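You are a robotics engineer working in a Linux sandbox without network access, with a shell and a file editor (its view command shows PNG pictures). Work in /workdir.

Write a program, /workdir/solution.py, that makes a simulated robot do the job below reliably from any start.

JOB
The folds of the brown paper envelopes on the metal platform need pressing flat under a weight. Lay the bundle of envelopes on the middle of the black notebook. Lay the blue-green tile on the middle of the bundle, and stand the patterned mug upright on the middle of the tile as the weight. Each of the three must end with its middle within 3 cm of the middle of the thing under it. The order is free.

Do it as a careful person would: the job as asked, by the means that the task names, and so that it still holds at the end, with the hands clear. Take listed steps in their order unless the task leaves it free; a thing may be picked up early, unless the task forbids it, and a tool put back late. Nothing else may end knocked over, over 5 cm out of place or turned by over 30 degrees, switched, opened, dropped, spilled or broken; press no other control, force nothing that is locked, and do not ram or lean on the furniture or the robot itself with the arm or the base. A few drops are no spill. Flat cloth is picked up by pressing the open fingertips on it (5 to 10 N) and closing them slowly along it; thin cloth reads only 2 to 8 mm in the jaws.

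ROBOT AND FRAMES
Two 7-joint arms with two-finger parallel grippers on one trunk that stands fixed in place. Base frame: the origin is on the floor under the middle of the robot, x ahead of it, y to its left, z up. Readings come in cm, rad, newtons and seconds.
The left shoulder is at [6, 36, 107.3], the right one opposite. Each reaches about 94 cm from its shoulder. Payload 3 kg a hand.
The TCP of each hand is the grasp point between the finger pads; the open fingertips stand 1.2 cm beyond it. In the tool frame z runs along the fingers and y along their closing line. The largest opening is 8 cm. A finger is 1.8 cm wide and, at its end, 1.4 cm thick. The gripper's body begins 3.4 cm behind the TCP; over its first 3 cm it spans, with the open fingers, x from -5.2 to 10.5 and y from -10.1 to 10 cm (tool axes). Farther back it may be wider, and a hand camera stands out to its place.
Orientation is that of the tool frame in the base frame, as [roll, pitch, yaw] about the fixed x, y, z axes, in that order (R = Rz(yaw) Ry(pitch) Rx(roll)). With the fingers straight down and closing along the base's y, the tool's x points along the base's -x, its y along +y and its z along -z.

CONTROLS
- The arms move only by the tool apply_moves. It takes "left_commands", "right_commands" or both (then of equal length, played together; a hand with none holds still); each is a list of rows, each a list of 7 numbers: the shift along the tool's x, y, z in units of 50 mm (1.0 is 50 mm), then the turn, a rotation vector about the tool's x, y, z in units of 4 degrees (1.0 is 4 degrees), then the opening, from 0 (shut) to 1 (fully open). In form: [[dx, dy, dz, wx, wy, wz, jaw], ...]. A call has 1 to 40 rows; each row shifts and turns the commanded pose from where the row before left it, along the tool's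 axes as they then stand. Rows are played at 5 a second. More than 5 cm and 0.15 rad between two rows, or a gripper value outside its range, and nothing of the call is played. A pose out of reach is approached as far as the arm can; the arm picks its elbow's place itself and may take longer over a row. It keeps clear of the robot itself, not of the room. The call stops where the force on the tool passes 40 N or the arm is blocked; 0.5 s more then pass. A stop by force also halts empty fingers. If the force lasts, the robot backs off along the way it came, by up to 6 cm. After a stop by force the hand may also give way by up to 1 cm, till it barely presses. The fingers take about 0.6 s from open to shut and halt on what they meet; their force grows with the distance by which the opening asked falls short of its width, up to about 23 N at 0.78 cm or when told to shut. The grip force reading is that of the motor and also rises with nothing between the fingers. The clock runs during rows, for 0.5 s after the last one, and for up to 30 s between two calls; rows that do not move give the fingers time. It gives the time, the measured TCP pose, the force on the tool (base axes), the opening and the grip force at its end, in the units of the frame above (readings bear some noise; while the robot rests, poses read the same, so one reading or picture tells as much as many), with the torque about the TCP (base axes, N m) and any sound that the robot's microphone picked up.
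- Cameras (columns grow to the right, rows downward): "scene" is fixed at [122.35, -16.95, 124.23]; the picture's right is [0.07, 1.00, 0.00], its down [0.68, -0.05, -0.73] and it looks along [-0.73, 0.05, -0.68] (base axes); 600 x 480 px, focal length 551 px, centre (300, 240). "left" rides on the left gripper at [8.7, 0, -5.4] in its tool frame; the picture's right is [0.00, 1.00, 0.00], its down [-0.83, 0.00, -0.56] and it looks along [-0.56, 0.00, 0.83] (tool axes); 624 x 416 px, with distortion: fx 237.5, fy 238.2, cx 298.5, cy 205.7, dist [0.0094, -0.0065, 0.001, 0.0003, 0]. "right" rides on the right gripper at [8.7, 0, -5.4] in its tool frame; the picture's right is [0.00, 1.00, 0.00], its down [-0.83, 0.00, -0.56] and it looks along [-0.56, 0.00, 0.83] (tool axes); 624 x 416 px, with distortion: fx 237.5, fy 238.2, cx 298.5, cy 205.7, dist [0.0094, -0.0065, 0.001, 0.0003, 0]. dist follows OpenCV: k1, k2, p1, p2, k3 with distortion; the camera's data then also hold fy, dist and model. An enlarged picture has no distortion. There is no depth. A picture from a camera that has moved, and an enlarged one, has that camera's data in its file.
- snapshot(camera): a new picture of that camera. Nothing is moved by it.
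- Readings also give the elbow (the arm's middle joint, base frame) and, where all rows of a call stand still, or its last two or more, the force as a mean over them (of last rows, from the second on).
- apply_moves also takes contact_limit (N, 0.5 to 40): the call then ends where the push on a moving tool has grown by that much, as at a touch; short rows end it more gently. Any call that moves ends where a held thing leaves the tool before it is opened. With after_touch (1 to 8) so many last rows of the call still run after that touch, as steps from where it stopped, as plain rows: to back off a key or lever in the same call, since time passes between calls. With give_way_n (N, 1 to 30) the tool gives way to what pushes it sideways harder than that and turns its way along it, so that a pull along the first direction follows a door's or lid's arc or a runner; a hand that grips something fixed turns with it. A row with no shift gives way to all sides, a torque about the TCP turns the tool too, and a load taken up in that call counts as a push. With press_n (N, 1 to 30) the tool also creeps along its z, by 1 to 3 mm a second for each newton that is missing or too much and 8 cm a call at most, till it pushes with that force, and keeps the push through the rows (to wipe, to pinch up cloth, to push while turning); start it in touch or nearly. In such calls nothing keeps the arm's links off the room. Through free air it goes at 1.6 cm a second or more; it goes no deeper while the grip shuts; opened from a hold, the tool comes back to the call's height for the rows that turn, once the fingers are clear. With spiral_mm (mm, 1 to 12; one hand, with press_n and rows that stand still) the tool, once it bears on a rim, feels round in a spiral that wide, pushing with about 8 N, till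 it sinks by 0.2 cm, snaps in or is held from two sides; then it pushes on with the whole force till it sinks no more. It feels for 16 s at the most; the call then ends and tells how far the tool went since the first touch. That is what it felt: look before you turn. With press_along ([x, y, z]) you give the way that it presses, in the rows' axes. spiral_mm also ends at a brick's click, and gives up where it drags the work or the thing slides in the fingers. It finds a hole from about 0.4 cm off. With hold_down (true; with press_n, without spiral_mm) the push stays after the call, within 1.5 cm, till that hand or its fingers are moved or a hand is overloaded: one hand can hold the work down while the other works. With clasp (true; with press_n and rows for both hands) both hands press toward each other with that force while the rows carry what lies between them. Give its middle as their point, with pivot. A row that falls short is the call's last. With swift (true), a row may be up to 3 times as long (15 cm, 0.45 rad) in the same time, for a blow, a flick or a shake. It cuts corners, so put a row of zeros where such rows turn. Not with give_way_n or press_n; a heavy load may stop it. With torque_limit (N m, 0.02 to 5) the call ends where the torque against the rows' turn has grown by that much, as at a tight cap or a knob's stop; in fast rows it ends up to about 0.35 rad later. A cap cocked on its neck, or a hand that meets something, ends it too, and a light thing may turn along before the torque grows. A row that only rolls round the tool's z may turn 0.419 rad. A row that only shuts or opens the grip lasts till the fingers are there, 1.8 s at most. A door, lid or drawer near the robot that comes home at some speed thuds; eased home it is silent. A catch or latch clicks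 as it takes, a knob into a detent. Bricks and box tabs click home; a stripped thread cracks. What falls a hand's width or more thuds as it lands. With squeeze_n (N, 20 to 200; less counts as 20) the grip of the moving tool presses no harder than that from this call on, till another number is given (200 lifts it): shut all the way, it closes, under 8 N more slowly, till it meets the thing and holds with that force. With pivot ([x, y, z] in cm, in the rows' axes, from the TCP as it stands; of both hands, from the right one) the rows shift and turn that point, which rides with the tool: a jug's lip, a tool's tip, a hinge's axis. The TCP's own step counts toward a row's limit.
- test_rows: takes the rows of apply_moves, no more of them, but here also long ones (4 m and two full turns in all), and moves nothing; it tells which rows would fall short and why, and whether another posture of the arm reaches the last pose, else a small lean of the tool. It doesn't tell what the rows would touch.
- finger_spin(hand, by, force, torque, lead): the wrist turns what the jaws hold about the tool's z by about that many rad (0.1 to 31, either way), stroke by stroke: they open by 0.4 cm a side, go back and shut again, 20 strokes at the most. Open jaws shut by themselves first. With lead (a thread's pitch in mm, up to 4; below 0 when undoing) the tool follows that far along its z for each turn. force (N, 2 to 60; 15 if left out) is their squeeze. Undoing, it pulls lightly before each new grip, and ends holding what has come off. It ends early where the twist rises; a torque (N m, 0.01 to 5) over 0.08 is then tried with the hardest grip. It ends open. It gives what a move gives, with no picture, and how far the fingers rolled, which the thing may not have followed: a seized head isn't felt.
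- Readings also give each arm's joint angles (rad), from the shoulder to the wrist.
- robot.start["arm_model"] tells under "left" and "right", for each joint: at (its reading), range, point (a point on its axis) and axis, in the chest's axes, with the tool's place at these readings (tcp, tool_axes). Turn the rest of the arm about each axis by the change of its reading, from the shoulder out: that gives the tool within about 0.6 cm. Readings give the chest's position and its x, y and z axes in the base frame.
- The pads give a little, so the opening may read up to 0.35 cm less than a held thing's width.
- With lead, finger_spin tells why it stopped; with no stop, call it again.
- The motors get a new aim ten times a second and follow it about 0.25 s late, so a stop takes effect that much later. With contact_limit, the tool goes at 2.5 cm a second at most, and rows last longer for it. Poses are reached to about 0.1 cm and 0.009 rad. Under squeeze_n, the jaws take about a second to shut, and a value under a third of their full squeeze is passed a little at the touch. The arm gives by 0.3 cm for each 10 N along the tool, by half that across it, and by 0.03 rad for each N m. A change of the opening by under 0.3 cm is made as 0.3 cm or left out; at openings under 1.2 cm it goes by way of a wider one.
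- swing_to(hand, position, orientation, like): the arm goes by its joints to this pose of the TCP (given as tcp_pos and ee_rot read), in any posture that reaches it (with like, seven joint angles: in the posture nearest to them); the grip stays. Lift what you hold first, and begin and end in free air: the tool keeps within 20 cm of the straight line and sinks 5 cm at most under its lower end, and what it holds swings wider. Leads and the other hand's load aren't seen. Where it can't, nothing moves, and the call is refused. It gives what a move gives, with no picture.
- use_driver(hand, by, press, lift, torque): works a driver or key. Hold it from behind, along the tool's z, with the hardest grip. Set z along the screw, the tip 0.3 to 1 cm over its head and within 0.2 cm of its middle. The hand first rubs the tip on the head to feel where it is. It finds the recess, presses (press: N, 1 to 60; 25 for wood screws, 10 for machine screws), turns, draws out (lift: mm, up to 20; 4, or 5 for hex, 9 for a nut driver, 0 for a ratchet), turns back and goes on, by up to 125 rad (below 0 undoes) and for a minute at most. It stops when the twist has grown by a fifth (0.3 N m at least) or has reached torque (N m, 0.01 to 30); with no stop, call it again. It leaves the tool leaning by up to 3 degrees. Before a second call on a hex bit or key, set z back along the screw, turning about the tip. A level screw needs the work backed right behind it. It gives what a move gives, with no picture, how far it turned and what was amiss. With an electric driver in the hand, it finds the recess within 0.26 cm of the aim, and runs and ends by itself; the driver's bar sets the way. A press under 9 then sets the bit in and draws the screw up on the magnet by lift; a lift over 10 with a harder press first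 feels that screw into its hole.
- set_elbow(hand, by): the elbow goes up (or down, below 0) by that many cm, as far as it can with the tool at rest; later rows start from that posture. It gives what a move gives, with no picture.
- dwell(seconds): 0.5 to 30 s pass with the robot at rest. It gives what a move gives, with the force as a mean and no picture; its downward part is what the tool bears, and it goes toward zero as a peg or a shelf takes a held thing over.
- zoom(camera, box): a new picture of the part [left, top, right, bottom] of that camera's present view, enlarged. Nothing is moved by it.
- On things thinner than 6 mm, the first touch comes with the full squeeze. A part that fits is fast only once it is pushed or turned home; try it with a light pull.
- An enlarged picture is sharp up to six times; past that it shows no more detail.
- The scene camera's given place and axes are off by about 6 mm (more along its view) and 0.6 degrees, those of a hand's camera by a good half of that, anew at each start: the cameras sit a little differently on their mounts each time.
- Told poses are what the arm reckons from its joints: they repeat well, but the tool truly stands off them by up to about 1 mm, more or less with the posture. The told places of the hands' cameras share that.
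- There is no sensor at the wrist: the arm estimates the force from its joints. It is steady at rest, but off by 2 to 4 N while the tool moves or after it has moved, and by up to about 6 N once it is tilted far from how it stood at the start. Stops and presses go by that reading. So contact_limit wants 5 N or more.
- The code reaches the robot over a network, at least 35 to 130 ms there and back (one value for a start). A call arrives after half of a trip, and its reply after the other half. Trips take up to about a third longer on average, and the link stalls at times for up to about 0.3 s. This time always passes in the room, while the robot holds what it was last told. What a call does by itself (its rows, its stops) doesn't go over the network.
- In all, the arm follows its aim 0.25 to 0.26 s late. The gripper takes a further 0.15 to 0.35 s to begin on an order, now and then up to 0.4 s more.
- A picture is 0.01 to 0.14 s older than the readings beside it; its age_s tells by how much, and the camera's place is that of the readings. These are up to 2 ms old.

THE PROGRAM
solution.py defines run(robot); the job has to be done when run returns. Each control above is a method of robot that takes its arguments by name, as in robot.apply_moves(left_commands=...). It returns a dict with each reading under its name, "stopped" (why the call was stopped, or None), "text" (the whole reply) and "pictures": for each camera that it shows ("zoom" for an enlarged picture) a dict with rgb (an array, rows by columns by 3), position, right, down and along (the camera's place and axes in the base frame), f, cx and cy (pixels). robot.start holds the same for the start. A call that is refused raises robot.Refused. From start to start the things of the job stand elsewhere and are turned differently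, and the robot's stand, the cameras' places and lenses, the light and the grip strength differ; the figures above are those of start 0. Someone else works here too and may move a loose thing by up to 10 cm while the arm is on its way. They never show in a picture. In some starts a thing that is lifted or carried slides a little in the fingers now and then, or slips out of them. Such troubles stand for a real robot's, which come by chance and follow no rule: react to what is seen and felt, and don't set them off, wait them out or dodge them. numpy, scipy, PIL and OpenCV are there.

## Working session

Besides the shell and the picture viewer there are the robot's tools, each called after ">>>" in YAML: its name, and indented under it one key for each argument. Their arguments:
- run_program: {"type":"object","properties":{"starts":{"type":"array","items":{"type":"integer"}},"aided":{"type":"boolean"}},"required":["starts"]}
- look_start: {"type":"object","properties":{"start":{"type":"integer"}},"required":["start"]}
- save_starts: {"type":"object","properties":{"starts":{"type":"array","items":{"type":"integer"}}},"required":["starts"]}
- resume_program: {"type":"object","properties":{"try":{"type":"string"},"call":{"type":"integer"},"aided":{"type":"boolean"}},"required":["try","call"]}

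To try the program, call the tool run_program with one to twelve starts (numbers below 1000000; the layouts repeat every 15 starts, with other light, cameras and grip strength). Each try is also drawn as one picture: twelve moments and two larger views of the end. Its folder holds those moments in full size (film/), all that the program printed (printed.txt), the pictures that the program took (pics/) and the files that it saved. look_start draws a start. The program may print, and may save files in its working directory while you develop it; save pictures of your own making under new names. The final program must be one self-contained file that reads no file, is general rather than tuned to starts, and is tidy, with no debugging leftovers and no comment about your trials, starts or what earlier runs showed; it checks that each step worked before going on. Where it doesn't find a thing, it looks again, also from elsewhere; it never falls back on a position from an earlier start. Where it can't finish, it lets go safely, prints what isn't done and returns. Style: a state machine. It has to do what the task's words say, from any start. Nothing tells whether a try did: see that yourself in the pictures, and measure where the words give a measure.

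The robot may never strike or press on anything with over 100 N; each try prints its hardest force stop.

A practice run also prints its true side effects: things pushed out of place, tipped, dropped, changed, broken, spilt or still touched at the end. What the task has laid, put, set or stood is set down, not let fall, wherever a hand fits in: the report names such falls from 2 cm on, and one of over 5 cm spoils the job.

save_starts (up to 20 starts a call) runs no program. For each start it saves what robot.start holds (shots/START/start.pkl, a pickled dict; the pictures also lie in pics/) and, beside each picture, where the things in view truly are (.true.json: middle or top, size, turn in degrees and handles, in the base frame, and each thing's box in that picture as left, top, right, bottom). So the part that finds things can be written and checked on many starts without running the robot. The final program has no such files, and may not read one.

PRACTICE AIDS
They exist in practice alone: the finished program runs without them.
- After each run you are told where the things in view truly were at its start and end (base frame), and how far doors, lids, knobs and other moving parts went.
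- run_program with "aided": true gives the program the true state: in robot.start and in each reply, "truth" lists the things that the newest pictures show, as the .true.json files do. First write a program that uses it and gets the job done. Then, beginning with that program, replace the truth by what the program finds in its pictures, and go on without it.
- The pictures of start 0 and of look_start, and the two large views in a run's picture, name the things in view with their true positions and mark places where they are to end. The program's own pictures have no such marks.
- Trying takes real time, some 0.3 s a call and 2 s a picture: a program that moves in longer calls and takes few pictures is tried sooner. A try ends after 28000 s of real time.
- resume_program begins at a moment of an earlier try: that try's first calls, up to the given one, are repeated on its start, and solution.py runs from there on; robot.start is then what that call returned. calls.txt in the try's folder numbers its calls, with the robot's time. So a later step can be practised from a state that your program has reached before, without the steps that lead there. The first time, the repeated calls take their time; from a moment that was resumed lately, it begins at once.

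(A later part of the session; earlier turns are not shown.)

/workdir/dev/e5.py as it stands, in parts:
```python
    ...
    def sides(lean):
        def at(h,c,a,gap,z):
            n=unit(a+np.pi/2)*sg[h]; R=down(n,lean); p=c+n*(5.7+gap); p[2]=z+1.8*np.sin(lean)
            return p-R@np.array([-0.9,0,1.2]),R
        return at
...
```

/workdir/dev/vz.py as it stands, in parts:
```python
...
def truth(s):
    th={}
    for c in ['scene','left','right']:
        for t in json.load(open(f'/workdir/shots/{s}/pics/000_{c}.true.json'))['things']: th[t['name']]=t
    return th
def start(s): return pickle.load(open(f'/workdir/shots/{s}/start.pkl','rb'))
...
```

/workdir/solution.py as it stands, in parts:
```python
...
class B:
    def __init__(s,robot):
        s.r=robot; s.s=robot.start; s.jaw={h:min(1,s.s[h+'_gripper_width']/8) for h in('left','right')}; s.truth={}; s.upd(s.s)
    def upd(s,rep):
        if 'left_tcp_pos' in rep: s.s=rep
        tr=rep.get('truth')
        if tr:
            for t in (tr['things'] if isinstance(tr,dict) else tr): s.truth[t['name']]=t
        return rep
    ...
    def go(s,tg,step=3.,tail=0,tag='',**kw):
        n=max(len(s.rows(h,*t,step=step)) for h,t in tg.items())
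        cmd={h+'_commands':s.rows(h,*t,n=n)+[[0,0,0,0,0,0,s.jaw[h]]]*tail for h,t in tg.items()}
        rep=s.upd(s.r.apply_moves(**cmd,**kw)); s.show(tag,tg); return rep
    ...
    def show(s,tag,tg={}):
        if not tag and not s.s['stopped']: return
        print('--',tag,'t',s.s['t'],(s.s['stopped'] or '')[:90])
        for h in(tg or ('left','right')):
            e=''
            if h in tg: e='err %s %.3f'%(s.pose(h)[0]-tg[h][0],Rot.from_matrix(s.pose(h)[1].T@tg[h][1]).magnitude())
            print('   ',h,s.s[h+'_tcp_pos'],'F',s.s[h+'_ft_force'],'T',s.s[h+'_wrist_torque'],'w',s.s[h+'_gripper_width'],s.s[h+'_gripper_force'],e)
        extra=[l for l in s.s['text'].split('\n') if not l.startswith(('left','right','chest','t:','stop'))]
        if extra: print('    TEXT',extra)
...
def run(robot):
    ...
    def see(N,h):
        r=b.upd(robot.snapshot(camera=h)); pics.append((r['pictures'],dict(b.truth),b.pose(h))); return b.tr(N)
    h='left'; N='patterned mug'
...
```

View /workdir/v.png

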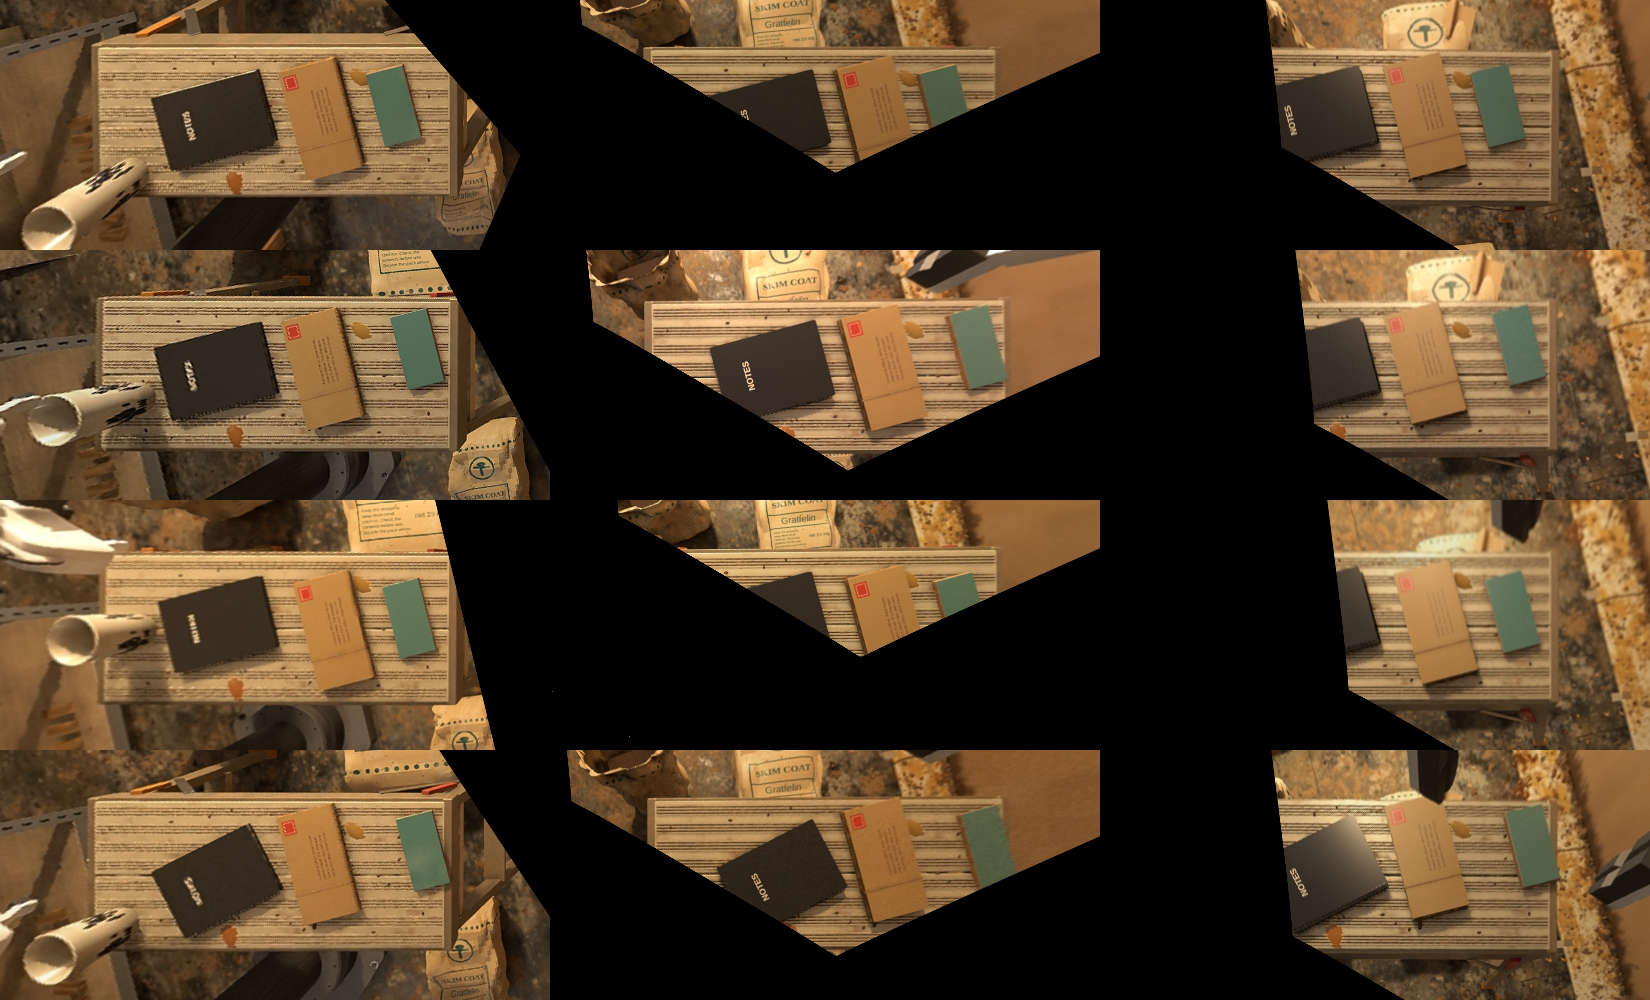

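```bash
cd /workdir; cat > dev/a_geom.py <<'EOF'
"""Stack the envelope bundle, the tile and the mug on the notebook.

The bundle is wider than the jaws, so both hands carry it by two opposite
corners. The tile is gripped across its width and the mug by its rim. Every
step is chosen from what the cameras show, so a step that failed is redone.

Lengths are in cm and angles in rad. A pose is a 4 x 4 matrix in the base
frame. A thing's own frame lies in the middle of its underside, with x along
its length (for the mug: toward its handle).
"""
import itertools
from dataclasses import dataclass, field

import cv2
import numpy as np
from scipy import ndimage, optimize
from scipy.spatial.transform import Rotation

NOTEBOOK, BUNDLE, TILE, MUG, PLATFORM = "notebook", "bundle", "tile", "mug", "platform"
STACK = (NOTEBOOK, BUNDLE, TILE, MUG)
SIZE = {NOTEBOOK: (21.0, 15.5, 1.3), BUNDLE: (22.4, 11.4, 1.4), TILE: (15.0, 7.5, 0.8),
        MUG: (8.6, 8.6, 10.5), PLATFORM: (71.0, 30.0, 0.0)}
MUG_RADIUS, MUG_FOOT_RADIUS, HANDLE_REACH, HANDLE_WIDTH = 4.3, 3.3, 8.2, 1.4

HANDS = ("left", "right")
SIDE = {"left": 1, "right": -1}
SHOULDER = {hand: np.array([6.0, 36.0 * SIDE[hand], 107.3]) for hand in HANDS}
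ARM_SPAN, WRIST_BACK, WRIST_OFFSET = 71.9, 20.7, 8.8
JAW_MAX, TIP, FINGER_HALF_WIDTH = 8.0, 1.2, 0.9
UP = np.array([0.0, 0.0, 1.0])


# ---------------------------------------------------------------- geometry

def wrap(angle, period=2 * np.pi):
    return (angle + period / 2) % period - period / 2


def pose(position=(0, 0, 0), roll=0.0, pitch=0.0, yaw=0.0):
    matrix = np.eye(4)
    matrix[:3, :3] = Rotation.from_euler("xyz", [roll, pitch, yaw]).as_matrix()
    matrix[:3, 3] = position
    return matrix


def tool_down(position, heading, lean=0.0, roll=0.0):
    """Fingers down, the camera toward `heading`, the wrist leaning that way by `lean`."""
    return pose(position, np.pi + roll, lean, heading)


def shifted(matrix, shift):
    moved = matrix.copy()
    moved[:3, 3] += shift
    return moved


def yaw_of(matrix):
    return np.arctan2(matrix[1, 0], matrix[0, 0])


def carry_points(matrix, points):
    return np.asarray(points, float) @ matrix[:3, :3].T + matrix[:3, 3]


def local_points(matrix, points):
    return (np.asarray(points, float) - matrix[:3, 3]) @ matrix[:3, :3]


def turn_between(start, end):
    """The turn from one pose to another, as a rotation vector in the first one's axes."""
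    return Rotation.from_matrix(start[:3, :3].T @ end[:3, :3]).as_rotvec()


def blend(start, end, share):
    matrix = shifted(start, share * (end[:3, 3] - start[:3, 3]))
    matrix[:3, :3] = start[:3, :3] @ Rotation.from_rotvec(share * turn_between(start, end)).as_matrix()
    return matrix


def apart(first, second):
    """Level distance between two poses."""
    return float(np.hypot(*(first[:2, 3] - second[:2, 3])))


def lattice(xs, ys, zs):
    return np.array(list(itertools.product(xs, ys, zs)), float)


def circle(radius, z, count=24):
    angles = np.arange(count) * 2 * np.pi / count
    return np.stack([radius * np.cos(angles), radius * np.sin(angles), np.full(count, z)], 1)


def corners(name, z=0.0, inset=0.0):
    """Corners of a flat thing in its own frame, counter-clockwise."""
    half = np.array(SIZE[name][:2]) / 2 - inset
    return np.array([[sx * half[0], sy * half[1], z] for sx, sy in ((1, 1), (-1, 1), (-1, -1), (1, -1))])


def footprint(name, inset=0.0):
    return circle(MUG_FOOT_RADIUS - inset, 0.0, 12) if name == MUG else corners(name, 0.0, inset)


def handle_points():
    return lattice(np.linspace(MUG_RADIUS, HANDLE_REACH, 4), (-HANDLE_WIDTH / 2, HANDLE_WIDTH / 2), (2.5, 9.5))


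def body_points(name):
    """Points along the lower outline of a thing, in its own frame."""
    if name == MUG:
        return np.vstack([circle(MUG_FOOT_RADIUS + 0.3, 0.0), circle(MUG_RADIUS, 3.0), handle_points()])
    ends = corners(name)
    return np.vstack([np.linspace(a, b, 12, endpoint=False) for a, b in zip(ends, np.roll(ends, -1, 0))])


def box_distance(points, half_length, half_width):
    """Signed level distance from a rectangle round the origin."""
    dx, dy = np.abs(points[..., 0]) - half_length, np.abs(points[..., 1]) - half_width
    return np.hypot(np.maximum(dx, 0), np.maximum(dy, 0)) + np.minimum(np.maximum(dx, dy), 0)


def clearance(points, things):
    """Least level distance from the things, of those points that are low enough to meet them."""
    least = np.inf
    for name, place in things.items():
        length, width, height = SIZE[name]
        own = local_points(place, points)
        own = own[own[:, 2] < (height + 1.0 if name == MUG else height - 0.05)]
        if not len(own):
            continue
        if name == MUG:
            handle = box_distance(own - [HANDLE_REACH / 2, 0, 0], HANDLE_REACH / 2, HANDLE_WIDTH)
            distance = np.minimum(np.hypot(own[:, 0], own[:, 1]) - MUG_RADIUS, handle) - 0.5
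        else:
            distance = box_distance(own, length / 2, width / 2)
        least = min(least, float(distance.min()))
    return least


def overlap(name, place, under, under_place):
    """The level polygon in which one thing lies over another; empty if it does not."""
    upper = carry_points(place, footprint(name, 0.5))[:, :2].astype(np.float32)
    lower = carry_points(under_place, footprint(under))[:, :2].astype(np.float32)
    area, polygon = cv2.intersectConvexConvex(upper, lower)
    return polygon.reshape(-1, 2).astype(float) if area > 0 else np.zeros((0, 2))


def at_rest(name, x, y, yaw, things, platform_z):
    """The pose in which a thing rests at (x, y, yaw) on the platform and the things below it."""
    level = pose((x, y, platform_z), yaw=yaw)
    props = [carry_points(level, footprint(name))]
    for under in STACK[:STACK.index(name)]:
        if under in things:
            spots = overlap(name, level, under, things[under])
            normal, top = things[under][:3, 2], carry_points(things[under], [0, 0, SIZE[under][2]])
            props.append(np.column_stack([spots, top[2] - (spots - top[:2]) @ normal[:2] / normal[2]]))
    props = local_points(level, np.vstack(props))
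    if props[:, 2].max() < 0.1:
        return level
    planes = np.column_stack([np.ones(len(props)), props[:, :2]])
    lowest = optimize.linprog([1, 0, 0], A_ub=-planes, b_ub=-props[:, 2], bounds=(None, None))
    height, slope_x, slope_y = lowest.x
    return level @ pose((0, 0, height), roll=np.arctan(slope_y), pitch=-np.arctan(slope_x))


def finger_points(opening, side):
    """Points on one finger in the tool frame; it thickens toward the gripper's body."""
    return np.array([[x, side * (opening / 2 + share * (1.4 + 0.35 * (TIP - z))), z]
                     for x in (-FINGER_HALF_WIDTH, 0, FINGER_HALF_WIDTH)
                     for share in (0, 0.5, 1) for z in (TIP, 0.6, 0.0, -1.0, -2.2, -3.4)])


GRIPPER_BODY = lattice(np.linspace(-3.2, 3.2, 5), np.linspace(-10.2, 10.2, 13), (-3.4, -7.0, -10.0))
GRIPPER_CAMERA = lattice(np.linspace(-5.3, 10.7, 10), (-2.2, 0, 2.2), (-3.4, -7.5))


def hand_points(opening):
    return np.vstack([finger_points(opening, 1), finger_points(opening, -1), GRIPPER_BODY, GRIPPER_CAMERA])


def easy_heading(hand, position):
    """The tool's heading at which the last wrist joint is in the middle of its range."""
    out = position - SHOULDER[hand]
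    return np.arctan2(out[1], out[0]) + np.pi - SIDE[hand] * np.pi / 4


def reach_margin(hand, tool):
    """About how many cm a tool pose lies inside the arm's range."""
    to_shoulder = SHOULDER[hand] - (tool[:3, 3] - WRIST_BACK * tool[:3, 2])
    along = to_shoulder @ tool[:3, 2]
    across = np.linalg.norm(to_shoulder - along * tool[:3, 2])
    stretch = ARM_SPAN - np.hypot(across - WRIST_OFFSET, along)
    twist = np.radians(145) - abs(wrap(yaw_of(tool) - easy_heading(hand, tool[:3, 3])))
    crowding = np.hypot(*to_shoulder[:2]) - 22.0
    return min(stretch, 10 * twist, crowding)

EOF
cat > dev/c_arms.py <<'EOF'

# ---------------------------------------------------------------- arms

ROW_SHIFT, ROW_TURN, MAX_ROWS = 5.0, np.radians(4), 40
FAST, CAREFUL, CREEP = 3.0, 0.5, 0.15  # cm a row
TOUCH_FORCE = 7.0


class Arms:
    """Moves the hands to poses and keeps the newest readings."""

    def __init__(self, robot):
        self.robot = robot
        self.readings = robot.start
        self.opening = {hand: min(self.width(hand), JAW_MAX) for hand in HANDS}

    def tool(self, hand):
        return pose(self.readings[hand + "_tcp_pos"], *self.readings[hand + "_ee_rot"])

    def width(self, hand):
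        return self.readings[hand + "_gripper_width"]

    def force(self, hand):
        return np.array(self.readings[hand + "_ft_force"])

    def picture(self, camera):
        self.readings = self.robot.snapshot(camera=camera)
        return self.readings["pictures"][camera]

    def follow(self, paths, **options):
        """Play each hand's list of poses, from the first on. True if nothing stopped it."""
        rows = {hand: [[*(local_points(a, b[:3, 3]) / ROW_SHIFT).tolist(),
                        *(turn_between(a, b) / ROW_TURN).tolist(), self.opening[hand] / JAW_MAX]
                       for a, b in zip(path, path[1:])] for hand, path in paths.items()}
        for first in range(0, max(map(len, rows.values())), MAX_ROWS):
            commands = {hand + "_commands": rows[hand][first:first + MAX_ROWS] for hand in rows}
            self.readings = self.robot.apply_moves(**commands, **options)
            if self.readings["stopped"]:
                return False
        return True

    def go(self, targets, step=FAST, **options):
        """Move hands straight to poses, turning the way their wrists allow. True if they got there."""
        def coordinates(hand, tool):
            roll, pitch, yaw = Rotation.from_matrix(tool[:3, :3]).as_euler("xyz")
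            easy = easy_heading(hand, tool[:3, 3])
            return np.array([*tool[:3, 3], roll % (2 * np.pi), pitch, easy + wrap(yaw - easy)])

        ends = {hand: (coordinates(hand, self.tool(hand)), coordinates(hand, target))
                for hand, target in targets.items()}
        count = max(int(max(np.linalg.norm((b - a)[:3]) / step, np.abs(b - a)[3:].sum() / 0.13)) + 1
                    for a, b in ends.values())
        paths = {hand: [pose(c[:3], *c[3:]) for c in np.linspace(a, b, count + 1)]
                 for hand, (a, b) in ends.items()}
        return self.follow(paths, **options) and self.shortfall(targets) < 0.7

    def shortfall(self, targets):
        return max(np.linalg.norm(self.tool(hand)[:3, 3] - target[:3, 3])
                   + 5 * max(np.linalg.norm(turn_between(self.tool(hand), target)) - 0.03, 0)
                   for hand, target in targets.items())

    def shift(self, hands, shift, step=FAST, **options):
        return self.go({hand: shifted(self.tool(hand), shift) for hand in hands}, step, **options)

    def hold_still(self, hands, rows, **options):
        return self.follow({hand: [self.tool(hand)] * (rows + 1) for hand in hands}, **options)

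    def set_jaws(self, hands, opening):
        self.opening.update({hand: opening for hand in hands})
        self.hold_still(hands, 5)

    def lower(self, targets):
        """Creep to the targets until a touch that repeats. Returns how far above them the hands are."""
        def height():
            return min(self.tool(hand)[2, 3] - target[2, 3] for hand, target in targets.items())

        for _ in range(4):
            before = height()
            self.go(targets, CREEP, contact_limit=TOUCH_FORCE)
            if not self.readings["stopped"] or height() > before - 0.15 or height() < 0.6:
                break
        return height()

    def pivot(self):
        """The point between the hands, as apply_moves takes it."""
        return (local_points(self.tool("right"), self.tool("left")[:3, 3]) / 2).tolist()

    def squeeze(self):
        """The force with which the hands press toward each other."""
        line = self.tool("left")[:3, 3] - self.tool("right")[:3, 3]
        return (self.force("left") - self.force("right")) @ line / np.linalg.norm(line) / 2

    def span(self):
        return np.linalg.norm(self.tool("left")[:3, 3] - self.tool("right")[:3, 3])

    def move_load(self, hands, start, end, step, **options):
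        """Take what the hands hold from one of its poses to another. True if nothing stopped it."""
        count = int(max(np.linalg.norm(end[:3, 3] - start[:3, 3]) / step,
                        np.linalg.norm(turn_between(start, end)) / (0.06 * step))) + 1
        middle = np.mean([self.tool(hand)[:3, 3] for hand in hands], 0)
        paths = {}
        for hand in hands:
            tool = self.tool(hand)
            grip = np.linalg.inv(start) @ shifted(tool, middle - tool[:3, 3])
            paths[hand] = [blend(start, end, share) @ grip for share in np.linspace(0, 1, count + 1)]
        if len(hands) == 2:
            options["pivot"] = self.pivot()
        return self.follow(paths, **options)

EOF
cat > dev/d_plan.py <<'EOF'

# ---------------------------------------------------------------- planning

CORNER_OPENING, CORNER_GAP = 3.0, 0.7
MUG_OPENING, MUG_GRIP_DEPTH, MUG_LEAN = 3.2, 2.3, np.radians(6.5)
TIP_CLEARANCE = 0.12
CARRY_CLEARANCE = {BUNDLE: 0.9, TILE: 0.9, MUG: 1.0}
LEAST_ROOM, LEAST_REACH = 0.25, 1.5


@dataclass
class Grip:
    """How a thing is held: tool poses in the thing's frame, when holding and when open round it."""
    holding: dict
    around: dict
    opening: float
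    cost: float


@dataclass
class Plan:
    """One thing to be carried, or slid along the platform, from its place to a goal."""
    name: str
    grip: Grip
    start: np.ndarray
    goal: np.ndarray
    carry_z: float = 0.0
    score: float = 0.0
    hands: tuple = field(init=False)

    def __post_init__(self):
        self.hands = tuple(self.grip.holding)

    def raised(self, place):
        return pose((*place[:2, 3], self.carry_z), yaw=yaw_of(place))


def tips_at(point, heading, lean, tool_x=0.0):
    """Tool pose with the fingertips' line at `tool_x` over a point and their lowest edge at its height."""
    tool = tool_down((0, 0, 0), heading, lean)
    tool[:3, 3] = point - tool[:3, :3] @ [tool_x, 0, TIP]
    tool[2, 3] = point[2] + TIP * np.cos(lean) + FINGER_HALF_WIDTH * abs(np.sin(lean))
    return tool


def bundle_grips():
    """Each hand straddles one of two opposite corners, so that the pads bear on the sides."""
    for corner, lean in itertools.product(corners(BUNDLE, TIP_CLEARANCE), np.radians([8, 16])):
        holding, around = {}, {}
        for hand in HANDS:
            apex = corner * [SIDE[hand], SIDE[hand], 1]
            outward = np.sign(apex) * [1, 1, 0] / np.sqrt(2)
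            heading = np.arctan2(outward[1], outward[0])
            holding[hand] = tips_at(apex - outward * CORNER_OPENING / 2, heading, lean, -FINGER_HALF_WIDTH)
            around[hand] = shifted(holding[hand], outward * CORNER_GAP * np.sqrt(2))
        yield Grip(holding, around, CORNER_OPENING, 2 * lean)


def tile_grips():
    for hand, offset, heading, lean in itertools.product(HANDS, (0, -2, 2), (0, np.pi), np.radians([0, 10, 20, -10])):
        tool = {hand: tips_at(np.array([offset, 0, TIP_CLEARANCE]), heading, lean)}
        yield Grip(tool, tool, JAW_MAX, 0.4 * abs(offset) + 2 * abs(lean) + 0.5 * (lean < 0))


def mug_grips():
    """One finger inside the rim and one outside; the lean makes the mug hang upright."""
    for hand, bearing, way in itertools.product(HANDS, np.radians(np.arange(70, 291, 22)), (1, -1)):
        wall = pose(yaw=bearing) @ pose((MUG_RADIUS - 0.3, 0, SIZE[MUG][2]), pitch=MUG_LEAN)
        tool = {hand: wall @ tool_down((0, 0, -MUG_GRIP_DEPTH), way * np.pi / 2)}
        yield Grip(tool, tool, MUG_OPENING, 0.3 * abs(bearing - np.pi))


def sliding_grips(name):
    """Fingertips on top of a flat thing, to either side of its middle."""
    for hand, heading, lean in itertools.product(HANDS, np.arange(4) * np.pi / 2, np.radians([0, 15])):
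        tool = {hand: tips_at(np.array([0, 0, SIZE[name][2]]), heading, lean)}
        yield Grip(tool, tool, SIZE[name][1] / 2, 2 * lean)


GRIPS = {BUNDLE: list(bundle_grips()), TILE: list(tile_grips()), MUG: list(mug_grips())}


class Planner:
    """Chooses grips and goals that the arms reach and that keep clear of the other things."""

    def __init__(self, platform, things, name):
        self.platform, self.name, self.place = platform, name, things[name]
        self.others = {other: place for other, place in things.items() if other != name}
        self.body = body_points(name)

    def resting(self, x, y, yaw):
        return at_rest(self.name, x, y, yaw, self.others, self.platform[2, 3])

    def ease(self, grip, places):
        """How well the hands fit round the thing at these places; -inf if they do not."""
        points = hand_points(grip.opening)
        room = reach = np.inf
        for place in places:
            tools = {hand: place @ tool for hand, tool in grip.around.items()}
            if len(tools) == 2 and tools["left"][1, 3] - tools["right"][1, 3] < 9:
                return -np.inf
            for hand, tool in tools.items():
                reach = min(reach, reach_margin(hand, tool))
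                room = min(room, clearance(carry_points(tool, points), self.others))
            if room < LEAST_ROOM or reach < LEAST_REACH:
                return -np.inf
        return 1.5 * min(room, 2.0) + 0.5 * min(reach, 5.0) + 0.03 * min(reach, 20.0) - grip.cost

    def best_ease(self, place):
        return max(self.ease(grip, [place]) for grip in GRIPS[self.name])

    def goals_on(self, base):
        """Poses on the middle of the thing below, each with the cost of lying that way."""
        x, y = base[:2, 3]
        for turn in np.radians(np.arange(-180, 180, 10)):
            yaw = yaw_of(base) + turn
            if self.name == MUG:
                # Both the cup's axis and the middle of cup and handle end near the tile's middle.
                yield self.resting(x - 0.8 * np.cos(yaw), y - 0.8 * np.sin(yaw), yaw), 0.3 * abs(np.sin(turn))
            else:
                yield self.resting(x, y, yaw), (1.5 * abs(np.sin(turn)) if self.name == TILE else 0.0)

    def goals_aside(self):
        """Free poses on the bare platform, the roomiest first."""
        spots = []
        for spot, turn in itertools.product(lattice(np.arange(-28, 29, 4), (-6, -3, 0, 3, 6), [0]), (0, 0.6, -0.6)):
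            goal = pose(carry_points(self.platform, spot), yaw=yaw_of(self.place) + turn)
            room = min(clearance(carry_points(goal, self.body), self.others), clearance(goal[None, :3, 3], self.others))
            if room > 1.0:
                spots.append((goal, 0.03 * apart(goal, self.place) - 0.5 * min(room, 4.0)))
        return sorted(spots, key=lambda spot: spot[1])[:25]

    def carry(self, goals, grips=None):
        """The best way to carry the thing to one of the goals, or None."""
        grips = [grip for grip in grips or GRIPS[self.name] if self.ease(grip, [self.place]) > -np.inf]
        flats = [carry_points(place, corners(other, SIZE[other][2]))[:, 2].max()
                 for other, place in self.others.items() if other != MUG]
        carry_z = max(self.place[2, 3], *flats) + CARRY_CLEARANCE[self.name]
        best = None
        for goal, cost in goals:
            turn = abs(wrap(yaw_of(goal) - yaw_of(self.place)))
            if turn > np.radians(100):
                continue
            ends = [pose((*place[:2, 3], carry_z), yaw=yaw_of(place)) for place in (self.place, goal)]
            way = [blend(*ends, share) for share in np.linspace(0, 1, 7)]
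            room = min(clearance(carry_points(place, self.body), self.others) for place in way[1:])
            if room < LEAST_ROOM:
                continue
            for grip in grips:
                score = self.ease(grip, [goal, self.place, *way[1:]]) + min(room, 2.0) - cost - 0.4 * turn
                if score > (best.score if best else -np.inf):
                    best = Plan(self.name, grip, self.place, goal, carry_z, score)
        return best

    def slide(self):
        """The best short slide along the platform after which the thing can be gripped, or None."""
        def room_at(place):
            level = pose((*place[:2, 3], self.platform[2, 3]), yaw=yaw_of(place))
            return clearance(carry_points(level, self.body), self.others)

        options = []
        for length, direction, turn in itertools.product((2, 3.5, 5, 7, 10, 14), np.radians(np.arange(0, 360, 30)),
                                                         np.radians([0, 15, -15])):
            x, y = self.place[:2, 3] + length * np.array([np.cos(direction), np.sin(direction)])
            goal = pose((x, y, self.platform[2, 3]), yaw=yaw_of(self.place) + turn)
            spot = local_points(self.platform, goal[:3, 3])
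            if box_distance(spot, *np.array(SIZE[PLATFORM][:2]) / 2) > -6.0 or room_at(goal) < 0.5:
                continue
            way = [room_at(blend(self.place, goal, share)) for share in (0.15, 0.3, 0.5, 0.75)]
            if min(way) >= min(room_at(self.place), 0.5) - 0.05:
                options.append((self.best_ease(goal) - 0.2 * length - 2 * abs(turn) - 0.05 * abs(spot[1]), goal))
        for score, goal in sorted(options, key=lambda option: -option[0])[:10]:
            way = [blend(self.place, goal, share) for share in (0, 0.5, 1)]
            ease, grip = max(((self.ease(grip, way), grip) for grip in sliding_grips(self.name)), key=lambda e: e[0])
            if score + ease > -np.inf:
                return Plan(self.name, grip, self.place, goal)
        return None

EOF
cat > dev/e_job.py <<'EOF'

# ---------------------------------------------------------------- the job

GOOD_OFFSET, FAIR_OFFSET, ALLOWED_OFFSET = 1.6, 2.5, 3.0
TRAVEL_HEIGHT, HOVER_HEIGHT = 19.0, 3.5
CLASP_FORCE, SLIDE_FORCE = 11.0, 8.0
MAX_TRIES, MAX_STATES = 8, 200


class Job:
    """The state machine. Each state is a method that returns the next one, or None at the end."""

    def __init__(self, robot):
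        self.arms = Arms(robot)
        self.eyes = Eyes(self.arms)
        self.plan = None
        self.load = None  # the pose of the thing in the hands, while there is one
        self.span = 0.0
        self.tries = dict.fromkeys(STACK, 0)
        self.trouble = "too many steps were needed"

    def run(self):
        state = self.find_platform
        for _ in range(MAX_STATES):
            try:
                state = state()
            except self.arms.robot.Refused as refusal:
                print("A move was refused:", refusal)
                state = self.set_down if self.load is not None and state != self.set_down else self.withdraw
            if state is None:
                return
        self.give_up()

    # ---- states

    def find_platform(self):
        """Look at the space ahead of the robot, from further places if need be."""
        for ahead, aside in ((50, 22), (42, 30), (58, 18)):
            self.arms.go({hand: tool_down((ahead, aside * SIDE[hand], 96), np.pi, -0.2) for hand in HANDS})
            if self.eyes.find_platform():
                return self.survey
        return self.fail("the platform was not found")

    def survey(self):
        """Find all four things from above the platform, from further places if need be."""
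        for spread, back, height in ((17, 10, 36), (21, 4, 32), (15, 16, 31), (25, 10, 39)):
            self.arms.go({hand: self.viewpoint(hand, spread, back, height) for hand in HANDS})
            missing = set(STACK) - self.eyes.look(STACK)
            if not missing:
                return self.choose
        return self.fail("not found: " + ", ".join(sorted(missing)))

    def choose(self):
        """Plan the next step for the lowest thing that is not yet where it belongs."""
        things = self.eyes.things
        name = next((name for name in STACK[1:] if not self.in_place(name)), None)
        if name is None:
            return self.finish
        covers = self.lying_on(name) or [other for other in self.lying_on(self.below(name)) if other == MUG != name]
        self.tries[name] += 1
        if self.tries[name] > MAX_TRIES:
            return self.fail(f"the {name} could not be put in place")
        planner = Planner(self.eyes.platform, things, covers[-1] if covers else name)
        goals = planner.goals_aside() if covers else planner.goals_on(things[self.below(name)])
        self.plan = planner.carry(goals)
        if not self.plan and planner.name != MUG and planner.best_ease(planner.place) == -np.inf:
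            self.plan = planner.slide()
        if not self.plan and planner.name != MUG:
            planner = Planner(self.eyes.platform, things, MUG)
            self.plan = planner.carry(planner.goals_aside())
        return self.approach if self.plan else self.fail(f"there is no room to move the {name}")

    def approach(self):
        """Hover over the grip and look again from close by, until the thing stays where it was seen."""
        plan, arms = self.plan, self.arms
        idle = [hand for hand in HANDS if hand not in plan.hands]
        if idle:
            arms.go({hand: self.lookout(hand) for hand in idle})
        arms.opening.update(dict.fromkeys(plan.hands, plan.grip.opening))
        if not arms.go({hand: self.at_travel_height(tool) for hand, tool in self.open_poses().items()}):
            return self.withdraw
        for height in (HOVER_HEIGHT + 4, HOVER_HEIGHT, HOVER_HEIGHT):
            if not self.confirm(plan.hands):
                return self.withdraw
            depth = MUG_GRIP_DEPTH if plan.name == MUG else 0.0
            if not arms.go(self.open_poses(height + depth), 1.5):
                return self.withdraw
        if not self.confirm(plan.hands):
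            return self.withdraw
        return self.grip if plan.carry_z else self.slide

    def grip(self):
        """Come down round the thing and take hold of it."""
        plan, arms = self.plan, self.arms
        free = TIP + MUG_GRIP_DEPTH if plan.name == MUG else SIZE[plan.name][2]
        arms.go(self.open_poses(free + 0.7), 1.0)
        arms.go(self.open_poses(free + 0.5), CAREFUL)
        if plan.name == MUG:
            if arms.lower(self.open_poses()) > 0.5:
                return self.withdraw
        else:
            rise = arms.lower(self.open_poses(-0.4)) - 0.4
            if rise > 0.35:
                return self.withdraw
            arms.go(self.open_poses(max(rise + 0.05, -0.1)), CAREFUL)
        if plan.name == BUNDLE:
            self.clasp()
        else:
            arms.set_jaws(plan.hands, SIZE[TILE][1] - 1.2 if plan.name == TILE else 0.0)
        if not self.holding():
            return self.release
        self.load = plan.start
        return self.carry

    def carry(self):
        """Lift the thing just clear of the others and take it over its goal in short legs."""
        plan = self.plan
        if not self.move_load(plan.raised(plan.start), CAREFUL):
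            return self.set_down
        for _ in range(20):
            self.follow_goal()
            over_goal = plan.raised(plan.goal)
            way = max(apart(self.load, over_goal), 10 * np.linalg.norm(turn_between(self.load, over_goal)))
            if way < 0.3:
                break
            if not self.move_load(blend(self.load, over_goal, min(1.0, 9.0 / way)), 1.0):
                break
        return self.set_down

    def set_down(self):
        """Lower the thing until it bears on what is under it."""
        if self.holding():
            drop = self.load[2, 3] - self.eyes.platform[2, 3] + 0.5
            self.arms.lower({hand: shifted(self.arms.tool(hand), -drop * UP) for hand in self.plan.hands})
        return self.release

    def release(self):
        plan, arms = self.plan, self.arms
        self.load = None
        if plan.name == BUNDLE:
            arms.go({hand: shifted(arms.tool(hand) @ pose((1.2, 0, 0)), 0.3 * UP) for hand in HANDS}, 0.3)
        else:
            arms.set_jaws(plan.hands, plan.grip.opening)
        return self.withdraw

    def slide(self):
        """Draw a flat thing to a place with room for the fingers, with the fingertips on top of it."""
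        plan, arms = self.plan, self.arms
        arms.go(self.open_poses(0.8), 1.0)
        if abs(arms.lower(self.open_poses(-0.8)) - 0.8) < 0.6:
            arms.shift(plan.hands, -0.2 * UP, CREEP)
            arms.move_load(plan.hands, plan.start, plan.goal, 0.4, press_n=SLIDE_FORCE)
        return self.withdraw

    def withdraw(self):
        self.lift_hands()
        return self.survey

    def finish(self):
        print("Done; offsets in cm:", ", ".join(f"{name} {self.offset(name):.1f}" for name in STACK[1:]))

    def give_up(self):
        if self.load is not None:
            self.set_down()
            self.release()
        self.lift_hands()
        undone = [name for name in STACK[1:] if not self.offset(name) < ALLOWED_OFFSET]
        print(f"Stopped: {self.trouble}. Not seen in place: {', '.join(undone) or 'nothing'}.")

    # ---- what the states share

    def fail(self, trouble):
        self.trouble = trouble
        return self.give_up

    @staticmethod
    def below(name):
        return STACK[STACK.index(name) - 1]

    def lying_on(self, name):
        things = self.eyes.things
        return [other for other in STACK[STACK.index(name) + 1:]
                if len(overlap(other, things[other], name, things[name]))]

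    def offset(self, name):
        """How far a thing's middle is from that of the thing that belongs under it."""
        things, below = self.eyes.things, self.below(name)
        if name not in things or below not in things or things[name][2, 2] < np.cos(0.09):
            return np.inf
        middles = [things[name]]
        if name == MUG:
            middles.append(things[MUG] @ pose(((HANDLE_REACH - MUG_RADIUS) / 2, 0, 0)))
        return max(apart(middle, things[below]) for middle in middles)

    def in_place(self, name):
        settled = name == MUG or self.lying_on(name) or self.tries[name] >= MAX_TRIES - 2
        return self.offset(name) < (FAIR_OFFSET if settled else GOOD_OFFSET)

    def viewpoint(self, hand, spread, back, height):
        """A pose from which a hand's camera looks down on its half of the platform."""
        platform = self.eyes.platform
        position = carry_points(platform, (-SIDE[hand] * spread, 8.0 - back, height - 3.0))
        return tool_down(position, yaw_of(platform) - np.pi / 2, -0.2)

    def lookout(self, hand):
        """A pose out of the other arm's way, with the camera turned to the platform."""
        position = np.array([48.0, 46.0 * SIDE[hand], self.eyes.platform[2, 3] + 32.0])
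        away = position - self.eyes.platform[:3, 3]
        return tool_down(position, np.arctan2(away[1], away[0]), 0.25)

    def at_travel_height(self, tool):
        return shifted(tool, max(self.eyes.platform[2, 3] + TRAVEL_HEIGHT - tool[2, 3], 0.0) * UP)

    def lift_hands(self):
        if self.eyes.platform is None:
            return
        low = [hand for hand in HANDS if self.arms.tool(hand)[2, 3] < self.eyes.platform[2, 3] + TRAVEL_HEIGHT - 1]
        if low:
            self.arms.go({hand: self.arms.tool(hand) @ pose((0, 0, -1.5)) for hand in low}, CAREFUL)
            self.arms.shift(low, 2.5 * UP, 0.8)
            self.arms.go({hand: self.at_travel_height(self.arms.tool(hand)) for hand in low})

    def open_poses(self, height=0.0):
        """The planned poses of the open hands round the thing, raised along its own z."""
        raised = self.plan.start @ pose((0, 0, height))
        return {hand: raised @ tool for hand, tool in self.plan.grip.around.items()}

    def confirm(self, hands):
        """Look again and aim at the thing anew. False if it is lost or something has been moved."""
        plan, before = self.plan, dict(self.eyes.things)
        seen = self.eyes.look(STACK, close=hands)
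        if plan.name not in seen or any(apart(before[name], self.eyes.things[name]) > 1.8 for name in seen):
            return False
        plan.start = self.eyes.things[plan.name]
        return True

    def clasp(self):
        """Close the hands on the bundle's corners till they press on it."""
        arms, grip = self.arms, self.plan.grip
        closer = {hand: shifted(arms.tool(hand), 0.8 * self.plan.start[:3, :3]
                                @ (grip.holding[hand] - grip.around[hand])[:3, 3]) for hand in HANDS}
        arms.go(closer, 0.2, contact_limit=TOUCH_FORCE)
        for _ in range(3):
            arms.hold_still(HANDS, 8, clasp=True, press_n=CLASP_FORCE, pivot=arms.pivot())
            if arms.squeeze() > 0.6 * CLASP_FORCE:
                break
        self.span = np.linalg.norm((grip.holding["left"] - grip.holding["right"])[:3, 3])

    def holding(self):
        arms, name = self.arms, self.plan.name
        if name == BUNDLE:
            return arms.squeeze() > 4.0 and abs(arms.span() - self.span) < 1.2
        width = arms.width(self.plan.hands[0])
        return abs(width - SIZE[TILE][1]) < 0.45 if name == TILE else 0.15 < width < 1.3

    def move_load(self, end, step):
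        """One leg of a carry. True if it went through and the thing is still held."""
        hands, arms = self.plan.hands, self.arms
        options = dict(clasp=True, press_n=CLASP_FORCE) if len(hands) == 2 else {}
        went = arms.move_load(hands, self.load, end, step, **options)
        self.load = end
        return went and self.holding()

    def follow_goal(self):
        """Look at the thing that the load goes onto, and take the goal along if it was moved."""
        below = self.below(self.plan.name)
        before = self.eyes.things[below]
        if apart(before, self.plan.goal) < 1.5 and apart(self.load, before) > 8.0:
            self.eyes.things[self.plan.name] = self.load
            self.eyes.look(STACK[:STACK.index(self.plan.name)], close=())
            self.plan.goal = shifted(self.plan.goal, (self.eyes.things[below] - before)[:3, 3])


def run(robot):
    Job(robot).run()
EOF
cat > dev/b_aided.py <<'EOF'

TRUE_NAME = {NOTEBOOK: 'notebook', BUNDLE: 'bundle of envelopes', TILE: 'glazed tile', MUG: 'patterned mug', PLATFORM: 'hop-up platform'}
class Eyes:
    def __init__(self, arms):
        self.arms=arms; self.things={}; self.platform=None; self.truth={}
    def shoot(self):
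        pics={}
        for cam in ('left','right','scene'):
            pics[cam]=self.arms.picture(cam)
            tr=self.arms.readings['truth']
            for t in (tr['things'] if isinstance(tr,dict) else tr): self.truth[t['name']]=t
        return pics
    def find_platform(self):
        pics=self.shoot()
        t=self.truth.get('hop-up platform')
        if t is None: return False
        self.platform=pose((*t['centre'][:2],56.8),yaw=np.radians(t['yaw']))
        record(self,pics,'platform',())
        return True
    def look(self,names,close=None):
        pics=self.shoot()
        for n in names:
            t=self.truth[TRUE_NAME[n]]; x,y=t['centre'][:2]; yaw=np.radians(t['yaw'])+(np.pi/2 if n==NOTEBOOK else 0)
            if n==MUG: x-=1.95*np.cos(yaw); y-=1.95*np.sin(yaw)
            elif n in self.things: yaw=yaw_of(self.things[n])+wrap(yaw-yaw_of(self.things[n]),np.pi)
            self.things[n]=at_rest(n,x,y,yaw,self.things,56.8)
        record(self,pics,names,close)
        return set(names)
EOF
cat > dev/z_debug.py <<'EOF'


import pickle, time
np.set_printoptions(precision=2, suppress=True, linewidth=200)
LOG=[]
def record(eyes,pics,names,close,before=None):
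    r=eyes.arms.readings
    LOG.append(dict(pics=pics,names=names,close=close,truth=dict(getattr(eyes,'truth',{})),things=dict(eyes.things),before=before,platform=eyes.platform,
        readings={k:v for k,v in r.items() if k not in('pictures','truth')},state=STATE[0]))
STATE=['']
def desc(T): return '(%.1f %.1f %.1f y%.0f t%.0f)'%(*T[:3,3],np.degrees(yaw_of(T)),np.degrees(np.arccos(min(1,abs(T[2,2])))))
def traced(name):
    f=getattr(Job,name)
    def g(self):
        STATE[0]=name; t0=time.process_time()
        n=f(self)
        s='[%s] t=%.0f cpu=%.1f -> %s'%(name,self.arms.readings['t'],time.process_time()-t0,getattr(n,'__name__',None))
        if name=='survey': s+=' '+' '.join(k[0]+desc(v) for k,v in self.eyes.things.items())
        if name=='choose' and self.plan and n==self.approach:
            p=self.plan; s+=' %s %s %s goal%s score %.1f '%(p.name,p.hands,'carry' if p.carry_z else 'SLIDE',desc(p.goal),p.score)+' '.join(desc(p.start@t) for t in p.grip.holding.values())
        print(s)
        return n
    g.__name__=name
    setattr(Job,name,g)
for n in 'find_platform survey choose approach grip carry set_down release slide withdraw'.split(): traced(n)
_follow=Arms.follow
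def follow(self,paths,**o):
    ok=_follow(self,paths,**o); r=self.readings
    extra=[l for l in r['text'].split('\n') if not l.startswith(('left_','right_','left joints','right joints','chest','t:','stop'))]
    if STATE[0] in('grip','carry','set_down','slide') or not ok or extra:
        print('     ',' | '.join('%s %s F%s w%.2f'%(h[0],r[h+'_tcp_pos'],r[h+'_ft_force'],r[h+'_gripper_width']) for h in paths),('sq %.1f span %.2f'%(self.squeeze(),self.span()) if len(paths)==2 else ''),(r['stopped'] or '')[:110].replace('the force on the tool changed by as much as was asked','TOUCH').split('; the comm')[0],'NOTE '+str(extra) if extra else '')
    return ok
Arms.follow=follow
_go=Arms.go
def go(self,t,*a,**o):
    ok=_go(self,t,*a,**o)
    if not ok and not self.readings['stopped']: print('      SHORT',self.shortfall(t),{h:(desc(x),desc(self.tool(h)),self.readings[h+'_joint angles']) for h,x in t.items()})
    return ok
Arms.go=go
def run(robot):
    try: Job(robot).run()
    finally: pickle.dump(LOG,open('log.pkl','wb'))
EOF
cat > dev/build_aided.sh <<'EOF'
cd /workdir; cat dev/a_geom.py dev/b_aided.py dev/c_arms.py dev/d_plan.py dev/e_job.py dev/z_debug.py > solution.py; python3 -c "import solution"
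EOF
sh dev/build_aided.sh; df -h /workdir | tail -1
```

```text
/dev/vda        252G  1.6G   80G   2% /
```

>>> run_program:
  starts: [1]
  aided: true

```text
start 1: the program crashed; ended at 2 s after 4 calls; force stops 0; side effects: none; picture: runs/010_start1/film.png
truly, at the start (base frame, cm): bundle of envelopes middle [56.9, -7.6, 57.5], turned 45.0 degrees; notebook middle [46.6, 8.5, 57.5], turned 45.0 degrees; glazed tile middle [74.0, -24.7, 57.2], turned 45.0 degrees; patterned mug middle [35.9, 24.0, 62.1], turned 127.0 degrees
truly, at the end (base frame, cm): bundle of envelopes middle [56.9, -7.6, 57.5], turned 45.0 degrees; notebook middle [46.6, 8.5, 57.5], turned 45.0 degrees; glazed tile middle [74.0, -24.7, 57.2], turned 45.0 degrees; patterned mug middle [35.9, 24.0, 62.1], turned 127.0 degrees
Traceback (most recent call last):
  File "solution.py", line 827, in run
    try: Job(robot).run()
         ~~~~~~~~~~~~~~^^
  File "solution.py", line 537, in run
    state = state()
  File "solution.py", line 802, in g
    n=f(self)
  File "solution.py", line 550, in find_platform
    self.arms.go({hand: tool_down((ahead, aside * SIDE[hand], 96), np.pi, -0.2) for hand in HANDS})
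    ~~~~~~~~~~~~^^^^^^^^^^^^^^^^^^^^^^^^^^^^^^^^^^^^^^^^^^^^^^^^^^^^^^^^^^^^^^^^^^^^^^^^^^^^^^^^^^^
  File "solution.py", line 822, in go
    ok=_go(self,t,*a,**o)
  File "solution.py", line 273, in go
    ends = {hand: (coordinates(hand, self.tool(hand)), coordinates(hand, target))
                                     ~~~~~~~~~^^^^^^
  File "solution.py", line 242, in tool
    return pose(self.readings[hand + "_tcp_pos"], *self.readings[hand + "_ee_rot"])
                ~~~~~~~~~~~~~^^^^^^^^^^^^^^^^^^^
KeyError: 'left_tcp_pos'
```

```bash
cd /workdir; python3 - <<'EOF'
s=open('dev/c_arms.py').read()
s=s.replace("""        self.readings = self.robot.snapshot(camera=camera)
        return self.readings["pictures"][camera]""","""        return self.robot.snapshot(camera=camera)["pictures"][camera]""")
open('dev/c_arms.py','w').write(s)
s=open('dev/b_aided.py').read()
s=s.replace("""            pics[cam]=self.arms.picture(cam)
            tr=self.arms.readings['truth']""","""            r=self.arms.robot.snapshot(camera=cam); pics[cam]=r['pictures'][cam]
            tr=r['truth']""").replace("""        t=self.truth.get('hop-up platform')
        if t is None: return False""","""        t=self.truth.get('hop-up platform',dict(centre=(55,-1.4),yaw=-60))""")
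s=s.replace("""        for n in names:
""","""        t=self.truth.get('hop-up platform')
        if t: self.platform=pose((*t['centre'][:2],56.8),yaw=np.radians(t['yaw']))
        for n in names:
""")
open('dev/b_aided.py','w').write(s)
EOF
sh dev/build_aided.sh
```

```text
(no output)
```

>>> run_program:
  starts: [1]
  aided: true

```text
start 1: the program ran to its end; ended at 169 s after 168 calls; force stops 0; side effects: none; picture: runs/011_start1/film.png
truly, at the start (base frame, cm): bundle of envelopes middle [56.9, -7.6, 57.5], turned 45.0 degrees; notebook middle [46.6, 8.5, 57.5], turned 45.0 degrees; glazed tile middle [74.0, -24.7, 57.2], turned 45.0 degrees; patterned mug middle [35.9, 24.0, 62.1], turned 127.0 degrees
truly, at the end (base frame, cm): bundle of envelopes middle [46.6, 8.7, 58.8], turned 25.0 degrees; notebook middle [46.6, 8.5, 57.5], turned 45.0 degrees; glazed tile middle [46.5, 8.8, 59.9], turned 35.0 degrees; patterned mug middle [45.9, 9.8, 65.6], turned 123.0 degrees
) b(46.6 8.7 58.1 y25 t0) t(74.0 -24.7 56.8 y45 t0) m(37.1 22.4 56.8 y127 t0)
[choose] t=76 cpu=0.2 -> approach tile ('right',) carry goal(46.6 8.7 59.5 y35 t0) score 6.9 (74.0 -24.7 58.1 y-135 t0)
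[approach] t=87 cpu=0.1 -> grip
      r [74.04, -24.69, 59.6] F[0.4, 0.5, 0.7] w7.98   
      r [74.0, -24.7, 59.39] F[-0.1, 0.5, 0.6] w7.98   
      r [74.05, -24.7, 58.05] F[0.2, 0.4, 0.0] w7.98  stopped in row 12 (right hand): TOUCH 
      r [73.95, -24.66, 58.08] F[0.7, -0.6, 1.1] w7.98   
      r [73.93, -24.66, 58.09] F[0.1, 0.1, -0.1] w7.48   
[grip] t=95 cpu=0.0 -> carry
      r [73.9, -24.75, 61.67] F[0.6, 0.1, -1.4] w7.48   
      r [68.21, -17.73, 61.74] F[0.4, 0.3, -1.5] w7.48   
      r [62.49, -10.77, 61.84] F[0.7, -0.5, -0.5] w7.48   
      r [56.77, -3.79, 61.75] F[-0.3, -0.6, -0.6] w7.48   
      r [51.06, 3.16, 61.77] F[0.1, 0.7, -1.2] w7.48   
      r [46.5, 8.84, 61.87] F[-0.4, 0.8, -2.1] w7.48   
[carry] t=110 cpu=0.1 -> set_down
      r [46.48, 8.77, 60.8] F[0.4, -0.8, 1.1] w7.48  stopped in row 10 (right hand): TOUCH 
      r [46.48, 8.78, 60.8] F[0.4, -0.8, 1.1] w7.48  stopped in row 4 (right hand): TOUCH 
[set_down] t=114 cpu=0.0 -> release
[release] t=116 cpu=0.0 -> withdraw
[withdraw] t=120 cpu=0.0 -> survey
[survey] t=124 cpu=0.0 -> choose n(46.6 8.5 56.8 y135 t0) b(46.6 8.7 58.1 y25 t0) t(46.5 8.8 59.5 y35 t0) m(37.1 22.4 56.8 y127 t0)
[choose] t=124 cpu=0.3 -> approach mug ('left',) carry goal(47.0 8.1 60.3 y125 t0) score 7.6 (39.3 19.5 65.0 y37 t7)
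[approach] t=136 cpu=0.2 -> grip
      l [39.26, 19.44, 69.25] F[0.2, -0.7, 1.9] w3.25   
      l [39.41, 19.43, 69.03] F[0.5, -1.0, 1.7] w3.25   
      l [39.31, 19.59, 64.93] F[-0.3, -0.3, 1.1] w3.25   
      l [39.27, 19.63, 64.92] F[0.5, -0.8, 0.8] w0.59   
[grip] t=146 cpu=0.0 -> carry
      l [39.3, 19.55, 69.53] F[0.3, -1.3, -3.4] w0.59   
      l [44.33, 12.14, 69.43] F[-0.8, 1.1, -2.7] w0.59   
      l [49.1, 5.2, 69.39] F[-1.7, 1.8, -2.7] w0.59   
[carry] t=154 cpu=0.0 -> set_down
      l [49.19, 5.15, 68.38] F[-0.5, 1.0, -2.2] w0.59  stopped in row 10 (left hand): TOUCH 
      l [49.18, 5.17, 68.38] F[0.1, 0.3, -1.9] w0.59  stopped in row 3 (left hand): TOUCH 
[set_down] t=157 cpu=0.0 -> release
[release] t=159 cpu=0.0 -> withdraw
[withdraw] t=163 cpu=0.0 -> survey
[survey] t=169 cpu=0.0 -> choose n(46.6 8.5 56.8 y135 t0) b(46.6 8.7 58.1 y25 t0) t(46.5 8.8 59.5 y35 t0) m(47.0 8.2 60.3 y123 t0)
[choose] t=169 cpu=0.0 -> finish
Done; offsets in cm: bundle 0.2, tile 0.1, mug 1.2
```

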